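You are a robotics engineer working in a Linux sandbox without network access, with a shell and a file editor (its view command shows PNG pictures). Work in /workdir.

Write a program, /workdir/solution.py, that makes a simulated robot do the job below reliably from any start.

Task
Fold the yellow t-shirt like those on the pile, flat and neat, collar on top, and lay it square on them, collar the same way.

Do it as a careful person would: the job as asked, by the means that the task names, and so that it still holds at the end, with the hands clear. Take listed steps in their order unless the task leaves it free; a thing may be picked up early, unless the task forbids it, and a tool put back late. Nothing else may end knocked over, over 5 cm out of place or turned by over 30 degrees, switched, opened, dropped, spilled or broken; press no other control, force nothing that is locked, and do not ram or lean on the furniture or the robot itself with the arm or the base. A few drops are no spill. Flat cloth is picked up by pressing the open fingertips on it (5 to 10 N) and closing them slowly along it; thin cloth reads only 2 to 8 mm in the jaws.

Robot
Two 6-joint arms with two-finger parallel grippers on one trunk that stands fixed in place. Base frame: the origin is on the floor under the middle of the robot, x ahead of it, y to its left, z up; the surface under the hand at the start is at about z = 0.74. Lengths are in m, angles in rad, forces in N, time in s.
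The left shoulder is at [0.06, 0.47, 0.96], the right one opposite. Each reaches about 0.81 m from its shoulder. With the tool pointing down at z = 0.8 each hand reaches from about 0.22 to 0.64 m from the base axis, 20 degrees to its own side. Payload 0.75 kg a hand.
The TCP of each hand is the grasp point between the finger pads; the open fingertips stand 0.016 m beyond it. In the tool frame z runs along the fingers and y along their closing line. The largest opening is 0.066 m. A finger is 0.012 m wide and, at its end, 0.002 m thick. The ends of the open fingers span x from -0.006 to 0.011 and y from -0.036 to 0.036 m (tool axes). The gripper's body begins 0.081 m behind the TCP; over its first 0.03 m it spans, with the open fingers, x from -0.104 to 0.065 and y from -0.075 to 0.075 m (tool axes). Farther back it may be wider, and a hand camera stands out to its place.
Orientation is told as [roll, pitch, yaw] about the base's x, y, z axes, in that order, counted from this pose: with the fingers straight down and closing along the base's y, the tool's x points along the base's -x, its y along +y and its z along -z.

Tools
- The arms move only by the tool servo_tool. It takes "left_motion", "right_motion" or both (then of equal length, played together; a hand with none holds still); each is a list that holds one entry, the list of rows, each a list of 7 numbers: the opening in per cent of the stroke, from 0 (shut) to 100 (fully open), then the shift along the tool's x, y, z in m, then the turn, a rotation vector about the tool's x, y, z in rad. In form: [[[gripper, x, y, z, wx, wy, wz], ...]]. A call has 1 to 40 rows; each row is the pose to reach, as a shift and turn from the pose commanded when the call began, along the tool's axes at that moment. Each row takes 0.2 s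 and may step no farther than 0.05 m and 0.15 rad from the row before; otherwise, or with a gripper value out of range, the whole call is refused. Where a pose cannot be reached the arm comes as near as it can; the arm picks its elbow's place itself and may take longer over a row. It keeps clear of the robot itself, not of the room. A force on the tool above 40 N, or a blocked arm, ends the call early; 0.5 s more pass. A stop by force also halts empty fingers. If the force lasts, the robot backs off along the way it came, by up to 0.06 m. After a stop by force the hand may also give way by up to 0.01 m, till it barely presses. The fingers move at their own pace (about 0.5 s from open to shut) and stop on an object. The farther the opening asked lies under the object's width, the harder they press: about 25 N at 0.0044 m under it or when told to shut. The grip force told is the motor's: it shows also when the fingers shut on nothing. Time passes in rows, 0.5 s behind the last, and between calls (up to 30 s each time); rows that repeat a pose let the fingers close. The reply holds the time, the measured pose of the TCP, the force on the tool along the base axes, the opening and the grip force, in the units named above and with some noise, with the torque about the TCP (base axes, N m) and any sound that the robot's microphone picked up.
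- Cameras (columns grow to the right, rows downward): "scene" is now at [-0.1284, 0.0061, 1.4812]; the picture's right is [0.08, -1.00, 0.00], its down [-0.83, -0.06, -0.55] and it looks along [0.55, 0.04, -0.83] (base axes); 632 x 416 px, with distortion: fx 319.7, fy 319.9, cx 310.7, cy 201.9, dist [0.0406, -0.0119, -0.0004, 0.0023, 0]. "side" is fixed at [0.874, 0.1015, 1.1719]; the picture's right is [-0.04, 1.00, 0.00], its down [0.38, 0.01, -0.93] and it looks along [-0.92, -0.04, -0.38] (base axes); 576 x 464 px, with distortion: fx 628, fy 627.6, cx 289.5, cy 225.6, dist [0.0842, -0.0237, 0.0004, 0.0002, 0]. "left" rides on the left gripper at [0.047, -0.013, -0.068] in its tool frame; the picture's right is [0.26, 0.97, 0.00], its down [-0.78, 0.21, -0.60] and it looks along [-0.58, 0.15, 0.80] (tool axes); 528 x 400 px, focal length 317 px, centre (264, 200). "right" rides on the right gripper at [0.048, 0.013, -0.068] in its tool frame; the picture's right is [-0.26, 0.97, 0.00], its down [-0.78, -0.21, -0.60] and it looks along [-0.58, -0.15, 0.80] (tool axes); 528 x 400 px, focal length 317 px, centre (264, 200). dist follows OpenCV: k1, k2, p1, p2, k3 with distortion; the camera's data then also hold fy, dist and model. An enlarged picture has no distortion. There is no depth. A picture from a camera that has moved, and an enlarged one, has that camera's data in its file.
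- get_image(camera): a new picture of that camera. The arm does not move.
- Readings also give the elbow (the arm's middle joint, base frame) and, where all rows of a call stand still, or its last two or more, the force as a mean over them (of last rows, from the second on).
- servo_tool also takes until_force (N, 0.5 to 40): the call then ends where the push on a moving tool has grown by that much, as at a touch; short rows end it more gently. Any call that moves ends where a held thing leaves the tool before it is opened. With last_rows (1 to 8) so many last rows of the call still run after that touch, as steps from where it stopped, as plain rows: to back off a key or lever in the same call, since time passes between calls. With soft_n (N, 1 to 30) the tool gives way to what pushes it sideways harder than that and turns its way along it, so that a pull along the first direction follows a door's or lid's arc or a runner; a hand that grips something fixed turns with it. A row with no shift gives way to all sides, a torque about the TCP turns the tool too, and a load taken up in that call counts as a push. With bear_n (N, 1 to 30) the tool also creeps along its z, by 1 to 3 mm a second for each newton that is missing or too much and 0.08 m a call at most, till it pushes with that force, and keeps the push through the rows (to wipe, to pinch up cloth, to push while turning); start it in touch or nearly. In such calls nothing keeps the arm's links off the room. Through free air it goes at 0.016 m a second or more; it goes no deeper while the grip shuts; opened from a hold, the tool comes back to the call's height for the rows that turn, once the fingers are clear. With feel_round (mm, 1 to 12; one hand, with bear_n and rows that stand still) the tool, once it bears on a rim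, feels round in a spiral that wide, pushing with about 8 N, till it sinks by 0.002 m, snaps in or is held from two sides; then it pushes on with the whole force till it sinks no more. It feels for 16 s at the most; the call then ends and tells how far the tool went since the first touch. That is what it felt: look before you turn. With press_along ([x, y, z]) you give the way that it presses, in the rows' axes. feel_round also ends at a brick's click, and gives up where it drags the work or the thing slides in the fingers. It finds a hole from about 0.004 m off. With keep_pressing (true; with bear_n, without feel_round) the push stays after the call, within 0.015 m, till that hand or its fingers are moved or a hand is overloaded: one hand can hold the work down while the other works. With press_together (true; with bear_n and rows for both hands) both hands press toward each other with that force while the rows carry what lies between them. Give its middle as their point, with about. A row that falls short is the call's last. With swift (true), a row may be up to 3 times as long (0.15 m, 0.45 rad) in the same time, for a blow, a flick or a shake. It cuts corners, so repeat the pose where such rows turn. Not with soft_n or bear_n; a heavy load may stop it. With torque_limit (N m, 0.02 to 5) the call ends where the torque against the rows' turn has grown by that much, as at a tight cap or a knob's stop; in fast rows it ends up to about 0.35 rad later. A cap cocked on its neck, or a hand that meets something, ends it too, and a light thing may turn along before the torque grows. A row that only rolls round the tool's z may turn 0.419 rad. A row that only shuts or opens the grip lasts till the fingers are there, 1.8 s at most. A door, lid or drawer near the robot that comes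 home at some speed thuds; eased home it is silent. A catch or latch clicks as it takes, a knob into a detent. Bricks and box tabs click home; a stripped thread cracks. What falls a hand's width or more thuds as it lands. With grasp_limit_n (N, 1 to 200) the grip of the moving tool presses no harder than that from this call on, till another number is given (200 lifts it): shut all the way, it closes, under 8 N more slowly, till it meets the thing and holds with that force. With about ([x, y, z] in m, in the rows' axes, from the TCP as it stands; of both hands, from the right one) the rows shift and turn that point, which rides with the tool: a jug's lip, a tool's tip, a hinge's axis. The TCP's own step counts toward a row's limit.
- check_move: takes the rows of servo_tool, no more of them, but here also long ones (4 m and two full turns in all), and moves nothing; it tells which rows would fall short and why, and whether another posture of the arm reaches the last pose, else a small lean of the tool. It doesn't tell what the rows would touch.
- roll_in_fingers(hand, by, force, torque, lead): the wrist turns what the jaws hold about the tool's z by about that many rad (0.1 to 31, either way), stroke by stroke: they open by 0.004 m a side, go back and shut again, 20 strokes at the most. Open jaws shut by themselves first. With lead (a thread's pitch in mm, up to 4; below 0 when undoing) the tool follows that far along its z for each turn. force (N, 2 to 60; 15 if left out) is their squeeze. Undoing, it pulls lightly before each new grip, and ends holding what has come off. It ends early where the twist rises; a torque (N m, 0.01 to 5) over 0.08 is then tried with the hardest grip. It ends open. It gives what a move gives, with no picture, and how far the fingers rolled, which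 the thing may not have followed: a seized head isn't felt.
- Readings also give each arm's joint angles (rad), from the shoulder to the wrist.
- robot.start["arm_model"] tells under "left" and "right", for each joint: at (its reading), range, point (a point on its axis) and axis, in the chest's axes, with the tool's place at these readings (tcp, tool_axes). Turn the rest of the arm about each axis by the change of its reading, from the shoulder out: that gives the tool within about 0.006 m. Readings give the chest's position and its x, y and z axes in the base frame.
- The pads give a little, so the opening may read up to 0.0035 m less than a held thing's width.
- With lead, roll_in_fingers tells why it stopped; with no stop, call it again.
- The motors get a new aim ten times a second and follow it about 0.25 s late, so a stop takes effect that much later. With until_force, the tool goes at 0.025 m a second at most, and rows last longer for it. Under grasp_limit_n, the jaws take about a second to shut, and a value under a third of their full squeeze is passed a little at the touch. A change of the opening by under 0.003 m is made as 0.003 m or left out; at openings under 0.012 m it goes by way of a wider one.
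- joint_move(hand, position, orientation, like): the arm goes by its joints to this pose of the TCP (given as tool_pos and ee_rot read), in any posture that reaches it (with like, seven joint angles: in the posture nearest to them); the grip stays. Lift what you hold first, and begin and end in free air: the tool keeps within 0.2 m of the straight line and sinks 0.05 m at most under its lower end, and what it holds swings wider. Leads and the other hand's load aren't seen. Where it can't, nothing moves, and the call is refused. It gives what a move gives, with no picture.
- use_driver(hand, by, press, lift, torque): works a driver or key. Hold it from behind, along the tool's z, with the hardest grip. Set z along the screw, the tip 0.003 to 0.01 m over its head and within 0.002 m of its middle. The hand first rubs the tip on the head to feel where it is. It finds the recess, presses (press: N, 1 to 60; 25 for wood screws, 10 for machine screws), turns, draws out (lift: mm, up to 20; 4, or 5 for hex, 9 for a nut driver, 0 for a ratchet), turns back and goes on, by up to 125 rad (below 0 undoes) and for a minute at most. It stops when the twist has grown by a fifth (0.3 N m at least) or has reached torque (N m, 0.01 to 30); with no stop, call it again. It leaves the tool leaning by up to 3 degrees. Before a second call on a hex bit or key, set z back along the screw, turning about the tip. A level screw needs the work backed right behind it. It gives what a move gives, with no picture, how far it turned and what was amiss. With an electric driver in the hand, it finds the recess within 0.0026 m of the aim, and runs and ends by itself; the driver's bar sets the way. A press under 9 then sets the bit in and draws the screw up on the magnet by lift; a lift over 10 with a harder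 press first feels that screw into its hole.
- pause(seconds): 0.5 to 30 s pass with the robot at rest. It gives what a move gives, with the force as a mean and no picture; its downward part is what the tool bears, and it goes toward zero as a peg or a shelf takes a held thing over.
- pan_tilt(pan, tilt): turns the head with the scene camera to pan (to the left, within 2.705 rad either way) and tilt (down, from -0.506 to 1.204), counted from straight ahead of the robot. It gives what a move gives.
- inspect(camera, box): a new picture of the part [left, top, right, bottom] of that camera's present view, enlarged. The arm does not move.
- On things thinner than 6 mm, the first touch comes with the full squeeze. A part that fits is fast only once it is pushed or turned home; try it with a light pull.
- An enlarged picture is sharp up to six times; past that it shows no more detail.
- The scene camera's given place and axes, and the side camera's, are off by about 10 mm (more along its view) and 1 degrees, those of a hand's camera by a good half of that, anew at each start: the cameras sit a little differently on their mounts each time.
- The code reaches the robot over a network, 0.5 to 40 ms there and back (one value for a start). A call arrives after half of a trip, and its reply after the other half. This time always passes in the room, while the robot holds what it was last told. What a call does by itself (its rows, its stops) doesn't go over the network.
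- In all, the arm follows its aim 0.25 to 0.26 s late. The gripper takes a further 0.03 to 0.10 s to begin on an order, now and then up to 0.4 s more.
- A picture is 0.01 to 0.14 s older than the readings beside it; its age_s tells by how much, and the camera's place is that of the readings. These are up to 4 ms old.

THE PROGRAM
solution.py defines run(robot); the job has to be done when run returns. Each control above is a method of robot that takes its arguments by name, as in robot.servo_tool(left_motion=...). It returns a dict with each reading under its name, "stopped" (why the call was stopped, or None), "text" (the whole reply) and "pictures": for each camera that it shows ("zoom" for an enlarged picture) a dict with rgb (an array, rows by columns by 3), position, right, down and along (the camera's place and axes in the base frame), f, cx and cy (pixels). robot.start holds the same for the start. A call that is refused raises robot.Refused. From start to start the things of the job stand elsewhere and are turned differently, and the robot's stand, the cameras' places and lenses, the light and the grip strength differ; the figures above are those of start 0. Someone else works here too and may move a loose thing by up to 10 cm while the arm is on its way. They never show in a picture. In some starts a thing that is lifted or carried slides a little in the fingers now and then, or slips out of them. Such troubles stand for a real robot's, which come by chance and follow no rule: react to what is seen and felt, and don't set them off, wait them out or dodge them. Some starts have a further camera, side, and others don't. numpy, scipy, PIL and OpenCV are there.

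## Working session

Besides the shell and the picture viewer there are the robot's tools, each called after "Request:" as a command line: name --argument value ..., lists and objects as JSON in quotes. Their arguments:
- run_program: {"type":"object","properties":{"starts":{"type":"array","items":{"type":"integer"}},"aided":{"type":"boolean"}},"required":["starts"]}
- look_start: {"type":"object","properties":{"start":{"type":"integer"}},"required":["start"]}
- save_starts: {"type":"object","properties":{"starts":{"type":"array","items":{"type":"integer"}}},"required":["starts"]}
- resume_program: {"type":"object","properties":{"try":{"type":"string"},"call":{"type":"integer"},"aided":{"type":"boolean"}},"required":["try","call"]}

Start 0 reads:
t: 0.0
left_tool_pos: [0.3444, 0.2361, 1.045]
left_ee_rot: [0.007, 0.012, -0.004]
left_force: [-0.8, 0.2, -0.6]
left_torque: [0.0, -0.03, -0.02]
left_width: 0.0659
left_finger_force: 0.2
left_joint angles: [0.688, 0.04, 0.0, 1.573, 0.002, 1.545, 0.682]
left_elbow: [0.1152, 0.4249, 1.2569]
right_tool_pos: [0.3447, -0.0737, 1.0011]
right_ee_rot: [-0.012, 0.009, 0.005]
right_force: [0.2, 0.4, -0.1]
right_torque: [0.02, 0.01, 0.02]
right_width: 0.0659
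right_finger_force: 0.0
right_joint angles: [0.948, 0.478, 0.0, 1.086, 0.0, 1.593, 0.942]
right_elbow: [0.1712, -0.3148, 1.1989]
chest position: [0.0001, -0.0002, 0.96]
chest axes: [[1.0, 0.0, 0.0], [0.0, 1.0, 0.0], [0.0, 0.0, 1.0]]
head pan, tilt: [0.077, 0.986]
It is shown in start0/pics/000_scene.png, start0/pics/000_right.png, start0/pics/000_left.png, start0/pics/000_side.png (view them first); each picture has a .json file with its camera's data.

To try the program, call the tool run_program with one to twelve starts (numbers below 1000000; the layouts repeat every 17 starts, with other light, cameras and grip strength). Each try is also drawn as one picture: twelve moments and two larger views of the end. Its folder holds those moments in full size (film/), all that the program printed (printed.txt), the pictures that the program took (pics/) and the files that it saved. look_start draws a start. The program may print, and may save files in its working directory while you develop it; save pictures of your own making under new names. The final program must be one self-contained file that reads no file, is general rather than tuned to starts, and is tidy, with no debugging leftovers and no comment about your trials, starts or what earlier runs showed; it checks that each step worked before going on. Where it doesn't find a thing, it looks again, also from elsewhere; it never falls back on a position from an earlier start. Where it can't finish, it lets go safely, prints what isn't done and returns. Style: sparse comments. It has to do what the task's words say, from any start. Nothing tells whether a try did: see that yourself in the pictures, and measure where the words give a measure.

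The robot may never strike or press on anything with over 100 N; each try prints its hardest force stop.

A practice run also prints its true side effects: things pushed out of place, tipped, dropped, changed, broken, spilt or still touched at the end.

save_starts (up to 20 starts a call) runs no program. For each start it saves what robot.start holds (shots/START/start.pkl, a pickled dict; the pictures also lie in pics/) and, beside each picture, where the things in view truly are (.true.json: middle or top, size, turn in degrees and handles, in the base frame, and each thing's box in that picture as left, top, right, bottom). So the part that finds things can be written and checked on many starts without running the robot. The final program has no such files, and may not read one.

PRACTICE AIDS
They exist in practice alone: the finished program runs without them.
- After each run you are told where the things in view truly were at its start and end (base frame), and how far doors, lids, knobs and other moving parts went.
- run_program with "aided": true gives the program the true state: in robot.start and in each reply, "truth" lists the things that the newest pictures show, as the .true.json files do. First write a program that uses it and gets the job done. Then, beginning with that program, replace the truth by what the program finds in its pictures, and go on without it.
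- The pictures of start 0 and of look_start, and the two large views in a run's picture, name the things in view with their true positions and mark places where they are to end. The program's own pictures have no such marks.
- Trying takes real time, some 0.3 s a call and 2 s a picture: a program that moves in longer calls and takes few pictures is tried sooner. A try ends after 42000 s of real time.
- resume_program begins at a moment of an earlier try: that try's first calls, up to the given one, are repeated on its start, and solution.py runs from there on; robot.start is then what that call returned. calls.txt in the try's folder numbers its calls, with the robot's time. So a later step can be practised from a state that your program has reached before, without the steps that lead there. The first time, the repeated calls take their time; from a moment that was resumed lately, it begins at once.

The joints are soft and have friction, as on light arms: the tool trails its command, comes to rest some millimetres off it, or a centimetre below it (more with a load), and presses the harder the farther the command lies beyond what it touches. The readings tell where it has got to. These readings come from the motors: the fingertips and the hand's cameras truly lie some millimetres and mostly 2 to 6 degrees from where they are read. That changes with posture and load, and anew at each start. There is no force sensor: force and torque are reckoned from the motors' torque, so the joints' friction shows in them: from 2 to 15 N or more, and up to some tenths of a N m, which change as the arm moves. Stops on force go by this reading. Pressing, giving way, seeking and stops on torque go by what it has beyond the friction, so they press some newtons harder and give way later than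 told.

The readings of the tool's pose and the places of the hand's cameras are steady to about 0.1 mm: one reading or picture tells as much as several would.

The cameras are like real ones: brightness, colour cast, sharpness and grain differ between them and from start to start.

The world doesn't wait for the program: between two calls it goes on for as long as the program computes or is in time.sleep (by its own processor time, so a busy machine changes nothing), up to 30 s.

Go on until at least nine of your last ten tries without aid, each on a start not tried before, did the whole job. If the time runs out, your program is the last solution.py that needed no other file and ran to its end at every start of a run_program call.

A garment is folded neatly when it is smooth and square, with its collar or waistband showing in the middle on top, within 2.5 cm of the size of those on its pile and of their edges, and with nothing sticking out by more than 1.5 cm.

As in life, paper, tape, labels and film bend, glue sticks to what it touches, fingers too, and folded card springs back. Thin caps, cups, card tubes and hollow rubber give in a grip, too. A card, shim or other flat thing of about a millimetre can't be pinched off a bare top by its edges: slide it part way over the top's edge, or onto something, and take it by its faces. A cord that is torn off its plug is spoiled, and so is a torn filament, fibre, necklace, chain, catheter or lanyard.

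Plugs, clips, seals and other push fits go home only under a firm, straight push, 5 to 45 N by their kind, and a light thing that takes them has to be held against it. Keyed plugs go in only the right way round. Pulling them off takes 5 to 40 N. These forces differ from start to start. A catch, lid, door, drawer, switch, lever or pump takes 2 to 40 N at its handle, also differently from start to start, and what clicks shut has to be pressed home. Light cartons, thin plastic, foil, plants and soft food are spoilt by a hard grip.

```bash
cd /workdir; ls -laR . | head -60; nproc; free -g; python3 -V
```

```text
.:
total 16
drwxr-xr-x  4 agent agent 4096 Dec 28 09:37 .
drwxr-xr-x 22 root  root  4096 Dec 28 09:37 ..
drwxr-xr-x  2 agent agent 4096 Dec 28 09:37 pics
drwxr-xr-x  3 agent agent 4096 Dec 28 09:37 start0

./pics:
total 8
drwxr-xr-x 2 agent agent 4096 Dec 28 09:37 .
drwxr-xr-x 4 agent agent 4096 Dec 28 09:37 ..

./start0:
total 12
drwxr-xr-x 3 agent agent 4096 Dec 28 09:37 .
drwxr-xr-x 4 agent agent 4096 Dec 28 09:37 ..
drwxr-xr-x 2 agent agent 4096 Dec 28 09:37 pics

./start0/pics:
total 1076
drwxr-xr-x 2 agent agent   4096 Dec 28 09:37 .
drwxr-xr-x 3 agent agent   4096 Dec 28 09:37 ..
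-rw-r--r-- 1 agent agent    198 Jan  1  1970 000_left.json
-rw-r--r-- 1 agent agent 235001 Jan  1  1970 000_left.png
-rw-r--r-- 1 agent agent    201 Jan  1  1970 000_right.json
-rw-r--r-- 1 agent agent 231855 Jan  1  1970 000_right.png
-rw-r--r-- 1 agent agent    276 Jan  1  1970 000_scene.json
-rw-r--r-- 1 agent agent 296760 Jan  1  1970 000_scene.png
-rw-r--r-- 1 agent agent    274 Jan  1  1970 000_side.json
-rw-r--r-- 1 agent agent 304885 Jan  1  1970 000_side.png
2
               total        used        free      shared  buff/cache   available
Mem:               3           0           3           0           0           3
Swap:              0           0           0
Python 3.13.15
```

View /workdir/start0/pics/000_scene.png

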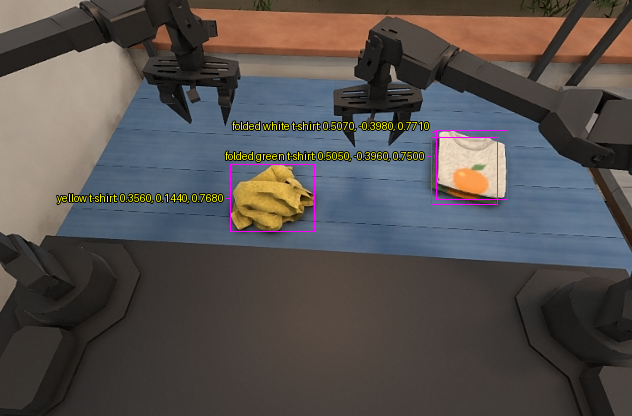

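View /workdir/start0/pics/000_side.png

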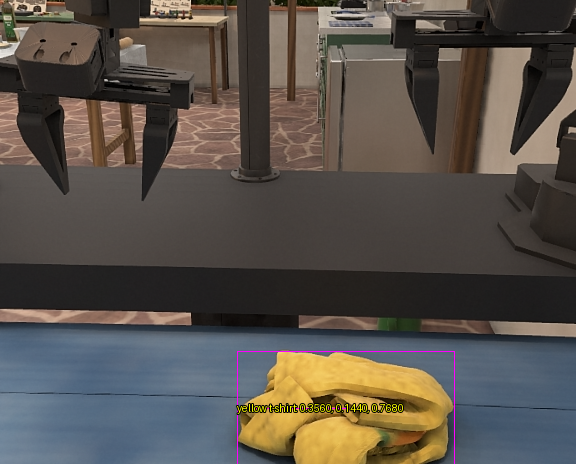

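View /workdir/start0/pics/000_left.png

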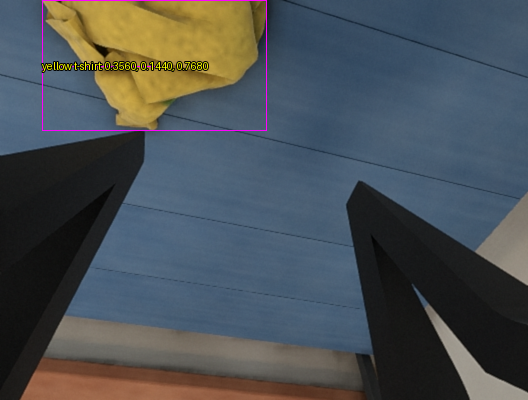

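View /workdir/start0/pics/000_right.png

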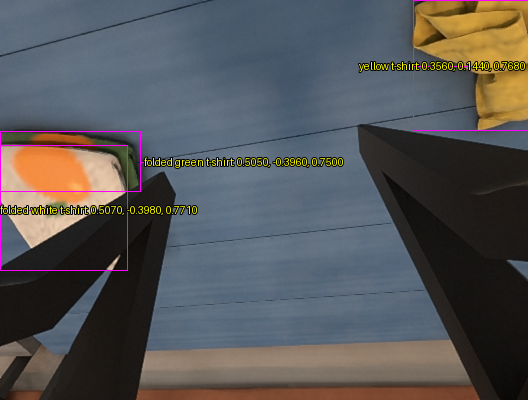

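Request:
save_starts --starts '[0,1,2,3,4,5,6,7,8,9,10,11,12,13,14,15,16]'

```text
shots/0: start.pkl, pics/000_scene.true.json, pics/000_right.true.json, pics/000_left.true.json, pics/000_side.true.json
shots/1: start.pkl, pics/000_scene.true.json, pics/000_right.true.json, pics/000_left.true.json, pics/000_side.true.json
shots/2: start.pkl, pics/000_scene.true.json, pics/000_right.true.json, pics/000_left.true.json, pics/000_side.true.json
shots/3: start.pkl, pics/000_scene.true.json, pics/000_right.true.json, pics/000_left.true.json, pics/000_side.true.json
shots/4: start.pkl, pics/000_scene.true.json, pics/000_right.true.json, pics/000_left.true.json, pics/000_side.true.json
shots/5: start.pkl, pics/000_scene.true.json, pics/000_right.true.json, pics/000_left.true.json, pics/000_side.true.json
shots/6: start.pkl, pics/000_scene.true.json, pics/000_right.true.json, pics/000_left.true.json, pics/000_side.true.json
shots/7: start.pkl, pics/000_scene.true.json, pics/000_right.true.json, pics/000_left.true.json, pics/000_side.true.json
shots/8: start.pkl, pics/000_scene.true.json, pics/000_right.true.json, pics/000_left.true.json, pics/000_side.true.json
shots/9: start.pkl, pics/000_scene.true.json, pics/000_right.true.json, pics/000_left.true.json, pics/000_side.true.json
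shots/10: start.pkl, pics/000_scene.true.json, pics/000_right.true.json, pics/000_left.true.json, pics/000_side.true.json
shots/11: start.pkl, pics/000_scene.true.json, pics/000_right.true.json, pics/000_left.true.json, pics/000_side.true.json
shots/12: start.pkl, pics/000_scene.true.json, pics/000_right.true.json, pics/000_left.true.json, pics/000_side.true.json
shots/13: start.pkl, pics/000_scene.true.json, pics/000_right.true.json, pics/000_left.true.json, pics/000_side.true.json
shots/14: start.pkl, pics/000_scene.true.json, pics/000_right.true.json, pics/000_left.true.json, pics/000_side.true.json
shots/15: start.pkl, pics/000_scene.true.json, pics/000_right.true.json, pics/000_left.true.json, pics/000_side.true.json
shots/16: start.pkl, pics/000_scene.true.json, pics/000_right.true.json, pics/000_left.true.json, pics/000_side.true.json
```

```bash
cd /workdir; cat start0/pics/*.json; pip list 2>/dev/null
```

```text
{"position": [0.2974, 0.2241, 1.1144], "right": [-0.2515, 0.9678, 0.0099], "down": [0.7838, 0.1976, 0.5887], "along": [0.5678, 0.1558, -0.8083], "f": 317.1, "cx": 264.0, "cy": 200.0, "age_s": 0.113}{"position": [0.2973, -0.0598, 1.0686], "right": [0.2528, 0.9674, -0.0146], "down": [0.7813, -0.1953, 0.5928], "along": [0.5705, -0.1613, -0.8052], "f": 317.1, "cx": 264.0, "cy": 200.0, "age_s": 0.106}{"position": [-0.1284, 0.0061, 1.4812], "right": [0.0772, -0.997, 0.0], "down": [-0.8315, -0.0643, -0.5518], "along": [0.5501, 0.0426, -0.834], "f": 319.7, "cx": 310.7, "cy": 201.9, "fy": 319.9, "dist": [0.0406, -0.0119, -0.0004, 0.0023, 0], "model": "radial", "age_s": 0.108}{"position": [0.874, 0.1015, 1.1719], "right": [-0.0395, 0.9992, 0.0], "down": [0.3792, 0.015, -0.9252], "along": [-0.9245, -0.0366, -0.3795], "f": 628.0, "cx": 289.5, "cy": 225.6, "fy": 627.6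, "dist": [0.0842, -0.0237, 0.0004, 0.0002, 0], "model": "radial", "age_s": 0.132}
```

```bash
cd /workdir; ls shots/0 shots/0/pics; cat shots/0/pics/000_scene.true.json; echo; python3 -c "
import pickle,numpy as np
d=pickle.load(open('shots/0/start.pkl','rb'))
for k,v in d.items():
    if k=='pictures':
        for c,p in v.items(): print(c,{a:(b.shape if a=='rgb' else b) for a,b in p.items()})
    else: print(k,v)
"; python3 -c "
import sys,pkgutil
print([m.name for m in pkgutil.iter_modules() if 'site-packages' in str(m.module_finder)])
import numpy,scipy,cv2,PIL
print(numpy.__version__,scipy.__version__,cv2.__version__,PIL.__version__)"; which gcc g++ cc clang
```

```text
shots/0:
pics
start.pkl

shots/0/pics:
000_left.json
000_left.png
000_left.true.json
000_right.json
000_right.png
000_right.true.json
000_scene.json
000_scene.png
000_scene.true.json
000_side.json
000_side.png
000_side.true.json
{"time_s": 0.0, "things": [{"name": "yellow t-shirt", "centre": [0.356, 0.144, 0.768], "corners": [[0.345, 0.032, 0.751], [0.475, 0.1, 0.747], [0.356, 0.243, 0.778], [0.261, 0.218, 0.753]], "top_z": 0.813, "own_corners": [[0.292, 0.159, 0.742], [0.325, 0.073, 0.742], [0.356, 0.047, 0.741], [0.308, 0.224, 0.741]], "lies_open": 0.2, "neck": [0.456, 0.128, 0.742], "box": [230, 164, 314, 231]}, {"name": "folded white t-shirt", "centre": [0.507, -0.398, 0.771], "size": [0.189, 0.229, 0.021], "yaw": -103.0, "tilt": 0, "foot_top_z": [0.761, 0.782], "box": [436, 130, 507, 199]}, {"name": "folded green t-shirt", "centre": [0.505, -0.396, 0.75], "size": [0.189, 0.229, 0.021], "yaw": -106.0, "tilt": 0, "foot_top_z": [0.738, 0.762], "box": [431, 137, 497, 204]}]}
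stopped None
text t: 0.0
left_tool_pos: [0.3444, 0.2361, 1.045]
left_ee_rot: [0.007, 0.012, -0.004]
left_force: [-0.8, 0.2, -0.6]
left_torque: [0.0, -0.03, -0.02]
left_width: 0.0659
left_finger_force: 0.2
left_joint angles: [0.688, 0.04, 0.0, 1.573, 0.002, 1.545, 0.682]
left_elbow: [0.1152, 0.4249, 1.2569]
right_tool_pos: [0.3447, -0.0737, 1.0011]
right_ee_rot: [-0.012, 0.009, 0.005]
right_force: [0.2, 0.4, -0.1]
right_torque: [0.02, 0.01, 0.02]
right_width: 0.0659
right_finger_force: 0.0
right_joint angles: [0.948, 0.478, 0.0, 1.086, 0.0, 1.593, 0.942]
right_elbow: [0.1712, -0.3148, 1.1989]
chest position: [0.0001, -0.0002, 0.96]
chest axes: [[1.0, 0.0, 0.0], [0.0, 1.0, 0.0], [0.0, 0.0, 1.0]]
head pan, tilt: [0.077, 0.986]
t 0.0
left_tool_pos [0.3444, 0.2361, 1.045]
left_ee_rot [0.007, 0.012, -0.004]
left_force [-0.8, 0.2, -0.6]
left_torque [0.0, -0.03, -0.02]
left_width 0.0659
left_finger_force 0.2
left_joint angles [0.688, 0.04, 0.0, 1.573, 0.002, 1.545, 0.682]
left_elbow [0.1152, 0.4249, 1.2569]
right_tool_pos [0.3447, -0.0737, 1.0011]
right_ee_rot [-0.012, 0.009, 0.005]
right_force [0.2, 0.4, -0.1]
right_torque [0.02, 0.01, 0.02]
right_width 0.0659
right_finger_force 0.0
right_joint angles [0.948, 0.478, 0.0, 1.086, 0.0, 1.593, 0.942]
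right_elbow [0.1712, -0.3148, 1.1989]
chest position [0.0001, -0.0002, 0.96]
chest axes [[1.0, 0.0, 0.0], [0.0, 1.0, 0.0], [0.0, 0.0, 1.0]]
head pan, tilt [0.077, 0.986]
scene {'position': array([-0.1284,  0.0061,  1.4812]), 'right': array([ 0.0772, -0.997 ,  0.    ]), 'down': array([-0.8315, -0.0643, -0.5518]), 'along': array([ 0.5501,  0.0426, -0.834 ]), 'f': 319.7, 'cx': 310.7, 'cy': 201.9, 'fy': 319.9, 'dist': array([ 0.0406, -0.0119, -0.0004,  0.0023,  0.    ]), 'model': 'radial', 'age_s': 0.108, 'rgb': (416, 632, 3)}
right {'position': array([ 0.2973, -0.0598,  1.0686]), 'right': array([ 0.2528,  0.9674, -0.0146]), 'down': array([ 0.7813, -0.1953,  0.5928]), 'along': array([ 0.5705, -0.1613, -0.8052]), 'f': 317.1, 'cx': 264.0, 'cy': 200.0, 'age_s': 0.106, 'rgb': (400, 528, 3)}
left {'position': array([0.2974, 0.2241, 1.1144]), 'right': array([-0.2515,  0.9678,  0.0099]), 'down': array([0.7838, 0.1976, 0.5887]), 'along': array([ 0.5678,  0.1558, -0.8083]), 'f': 317.1, 'cx': 264.0, 'cy': 200.0, 'age_s': 0.113, 'rgb': (400, 528, 3)}
side {'position': array([0.874 , 0.1015, 1.1719]), 'right': array([-0.0395,  0.9992,  0.    ]), 'down': array([ 0.3792,  0.015 , -0.9252]), 'along': array([-0.9245, -0.0366, -0.3795]), 'f': 628.0, 'cx': 289.5, 'cy': 225.6, 'fy': 627.6, 'dist': array([ 0.0842, -0.0237,  0.0004,  0.0002,  0.    ]), 'model': 'radial', 'age_s': 0.132, 'rgb': (464, 576, 3)}
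arm_model {'left': {'at': [0.68714, 0.03979, 0.0, 1.57254, 0.00262, 1.54374, 0.6833], 'range': [[-3.05433, 3.05433], [-1.81514, 1.22173], [0.0, 0.0], [0.03491, 3.10669], [-3.05433, 3.05433], [-1.8326, 2.19911], [-3.05433, 3.05433]], 'point': [[0.06, 0.47, -0.0481], [0.06, 0.47, 0.0], [0.06, 0.47, 0.0], [0.1152, 0.4247, 0.2974], [0.2697, 0.2979, 0.2891], [0.3469, 0.2345, 0.2849], [0.3456, 0.2353, 0.1802]], 'axis': [[0.0, 0.0, -1.0], [0.6344, 0.773, 0.0], [0.0, 0.0, 0.0], [0.6344, 0.773, 0.0], [-0.7723, 0.6338, 0.0416], [0.6343, 0.7731, -0.0025], [0.0128, -0.0073, 0.9999]], 'slides': [False, False, False, False, False, False, False], 'tcp': [0.3444, 0.236, 0.0852], 'tool_axes': [[-0.9999, 0.003, 0.0121], [0.0031, 1.0, 0.0072], [-0.0121, 0.0073, -0.9999]]}, 'right': {'at': [0.94789, 0.47857, 0.0, 1.08577, -0.00017, 1.59314, 0.94248], 'range': [[-3.05433, 3.05433], [-1.81514, 1.22173], [0.0, 0.0], [0.03491, 3.10669], [-3.05433, 3.05433], [-1.8326, 2.19911], [-3.05433, 3.05433]], 'point': [[0.06, -0.47, -0.048], [0.06, -0.47, 0.0], [0.06, -0.47, 0.0], [0.1714, -0.3149, 0.2389], [0.2881, -0.1524, 0.2402], [0.3464, -0.0712, 0.2408], [0.3455, -0.0726, 0.1361]], 'axis': [[0.0, 0.0, 1.0], [-0.8122, 0.5834, 0.0], [0.0, 0.0, 0.0], [-0.8122, 0.5834, 0.0], [0.5834, 0.8122, 0.0065], [-0.8122, 0.5834, -0.0001], [-0.0091, -0.0129, -0.9999]], 'slides': [False, False, False, False, False, False, False], 'tcp': [0.3447, -0.0738, 0.0411], 'tool_axes': [[-1.0, -0.0046, 0.0084], [-0.0047, 0.9999, -0.0129], [-0.0083, -0.0129, -0.9999]]}}
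['OpenGL', 'PIL', 'absl', 'etils', 'fsspec', 'glfw', 'importlib_resources', 'mujoco', 'numpy', 'scipy', 'typing_extensions', 'zipp']
2.3.5 1.16.1 4.12.0 12.3.0which: no gcc in (/usr/local/sbin:/usr/local/bin:/usr/sbin:/usr/bin:/sbin:/bin)
which: no g++ in (/usr/local/sbin:/usr/local/bin:/usr/sbin:/usr/bin:/sbin:/bin)
which: no cc in (/usr/local/sbin:/usr/local/bin:/usr/sbin:/usr/bin:/sbin:/bin)
which: no clang in (/usr/local/sbin:/usr/local/bin:/usr/sbin:/usr/bin:/sbin:/bin)
```

```bash
cd /workdir; mkdir -p dev; cat > dev/mont.py <<'E'
import pickle,numpy as np,cv2,json
ims=[]
for s in range(17):
    d=pickle.load(open(f'shots/{s}/start.pkl','rb'))
    im=d['pictures']['scene']['rgb'][:,:,::-1].copy()
    print(s,im.shape,list(d['pictures']),d['pictures']['scene']['position'],d['pictures']['scene']['f'],d.get('head pan, tilt'))
    for t in json.load(open(f'shots/{s}/pics/000_scene.true.json')) if 1 else []:
        print('   ',t)
    im=cv2.resize(im,(632,416))
    cv2.putText(im,str(s),(10,400),0,1,(0,0,255),2)
    ims.append(im)
ims.append(ims[0]*0)
for k in range(2):
    cv2.imwrite(f'dev/m{k}.png',np.vstack([np.hstack(ims[9*k+3*i:9*k+3*i+3]) for i in range(3)]))
E
python3 dev/mont.py
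```

```text
0 (416, 632, 3) ['scene', 'right', 'left', 'side'] [-0.1284  0.0061  1.4812] 319.7 [0.077, 0.986]
    time_s
    things
1 (416, 632, 3) ['scene', 'right', 'left', 'side'] [-0.1418 -0.0058  1.4691] 294.7 [-0.089, 1.154]
    time_s
    things
2 (416, 632, 3) ['scene', 'right', 'left', 'side'] [-0.1311  0.0051  1.4729] 306.5 [0.065, 1.049]
    time_s
    things
3 (416, 632, 3) ['scene', 'right', 'left', 'side'] [-0.1407  0.0294  1.4749] 300.4 [0.417, 1.068]
    time_s
    things
4 (416, 632, 3) ['scene', 'right', 'left', 'side'] [-0.1292  0.0246  1.4841] 322.6 [0.305, 0.948]
    time_s
    things
5 (416, 632, 3) ['scene', 'right', 'left', 'side'] [-0.1234  0.0087  1.4871] 265.8 [0.103, 0.913]
    time_s
    things
6 (416, 632, 3) ['scene', 'right', 'left', 'side'] [-1.1380e-01  1.3000e-03  1.5004e+00] 264.0 [0.014, 0.763]
    time_s
    things
7 (416, 632, 3) ['scene', 'right', 'left', 'side'] [-0.1373 -0.0032  1.4725] 258.4 [-0.045, 1.103]
    time_s
    things
8 (416, 632, 3) ['scene', 'right', 'left', 'side'] [-0.1298 -0.011   1.4803] 302.7 [-0.141, 0.997]
    time_s
    things
9 (416, 632, 3) ['scene', 'right', 'left', 'side'] [-0.1489  0.035   1.4709] 263.0 [0.543, 1.126]
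    time_s
    things
10 (416, 632, 3) ['scene', 'right', 'left', 'side'] [-0.119   0.024   1.4971] 278.1 [0.267, 0.799]
    time_s
    things
11 (416, 632, 3) ['scene', 'right', 'left', 'side'] [-0.1197  0.0017  1.4914] 311.0 [0.019, 0.862]
    time_s
    things
12 (416, 632, 3) ['scene', 'right', 'left', 'side'] [-0.1393  0.0352  1.4786] 254.4 [0.478, 1.019]
    time_s
    things
13 (416, 632, 3) ['scene', 'right', 'left', 'side'] [-0.1292  0.0239  1.4839] 292.4 [0.298, 0.951]
    time_s
    things
14 (416, 632, 3) ['scene', 'right', 'left', 'side'] [-0.1466  0.0449  1.4774] 257.3 [0.639, 1.035]
    time_s
    things
15 (416, 632, 3) ['scene', 'right', 'left', 'side'] [-0.1198 -0.0037  1.4914] 332.4 [-0.042, 0.864]
    time_s
    things
16 (416, 632, 3) ['scene', 'right', 'left', 'side'] [-0.1117  0.0087  1.5048] 301.6 [0.091, 0.717]
    time_s
    things
```

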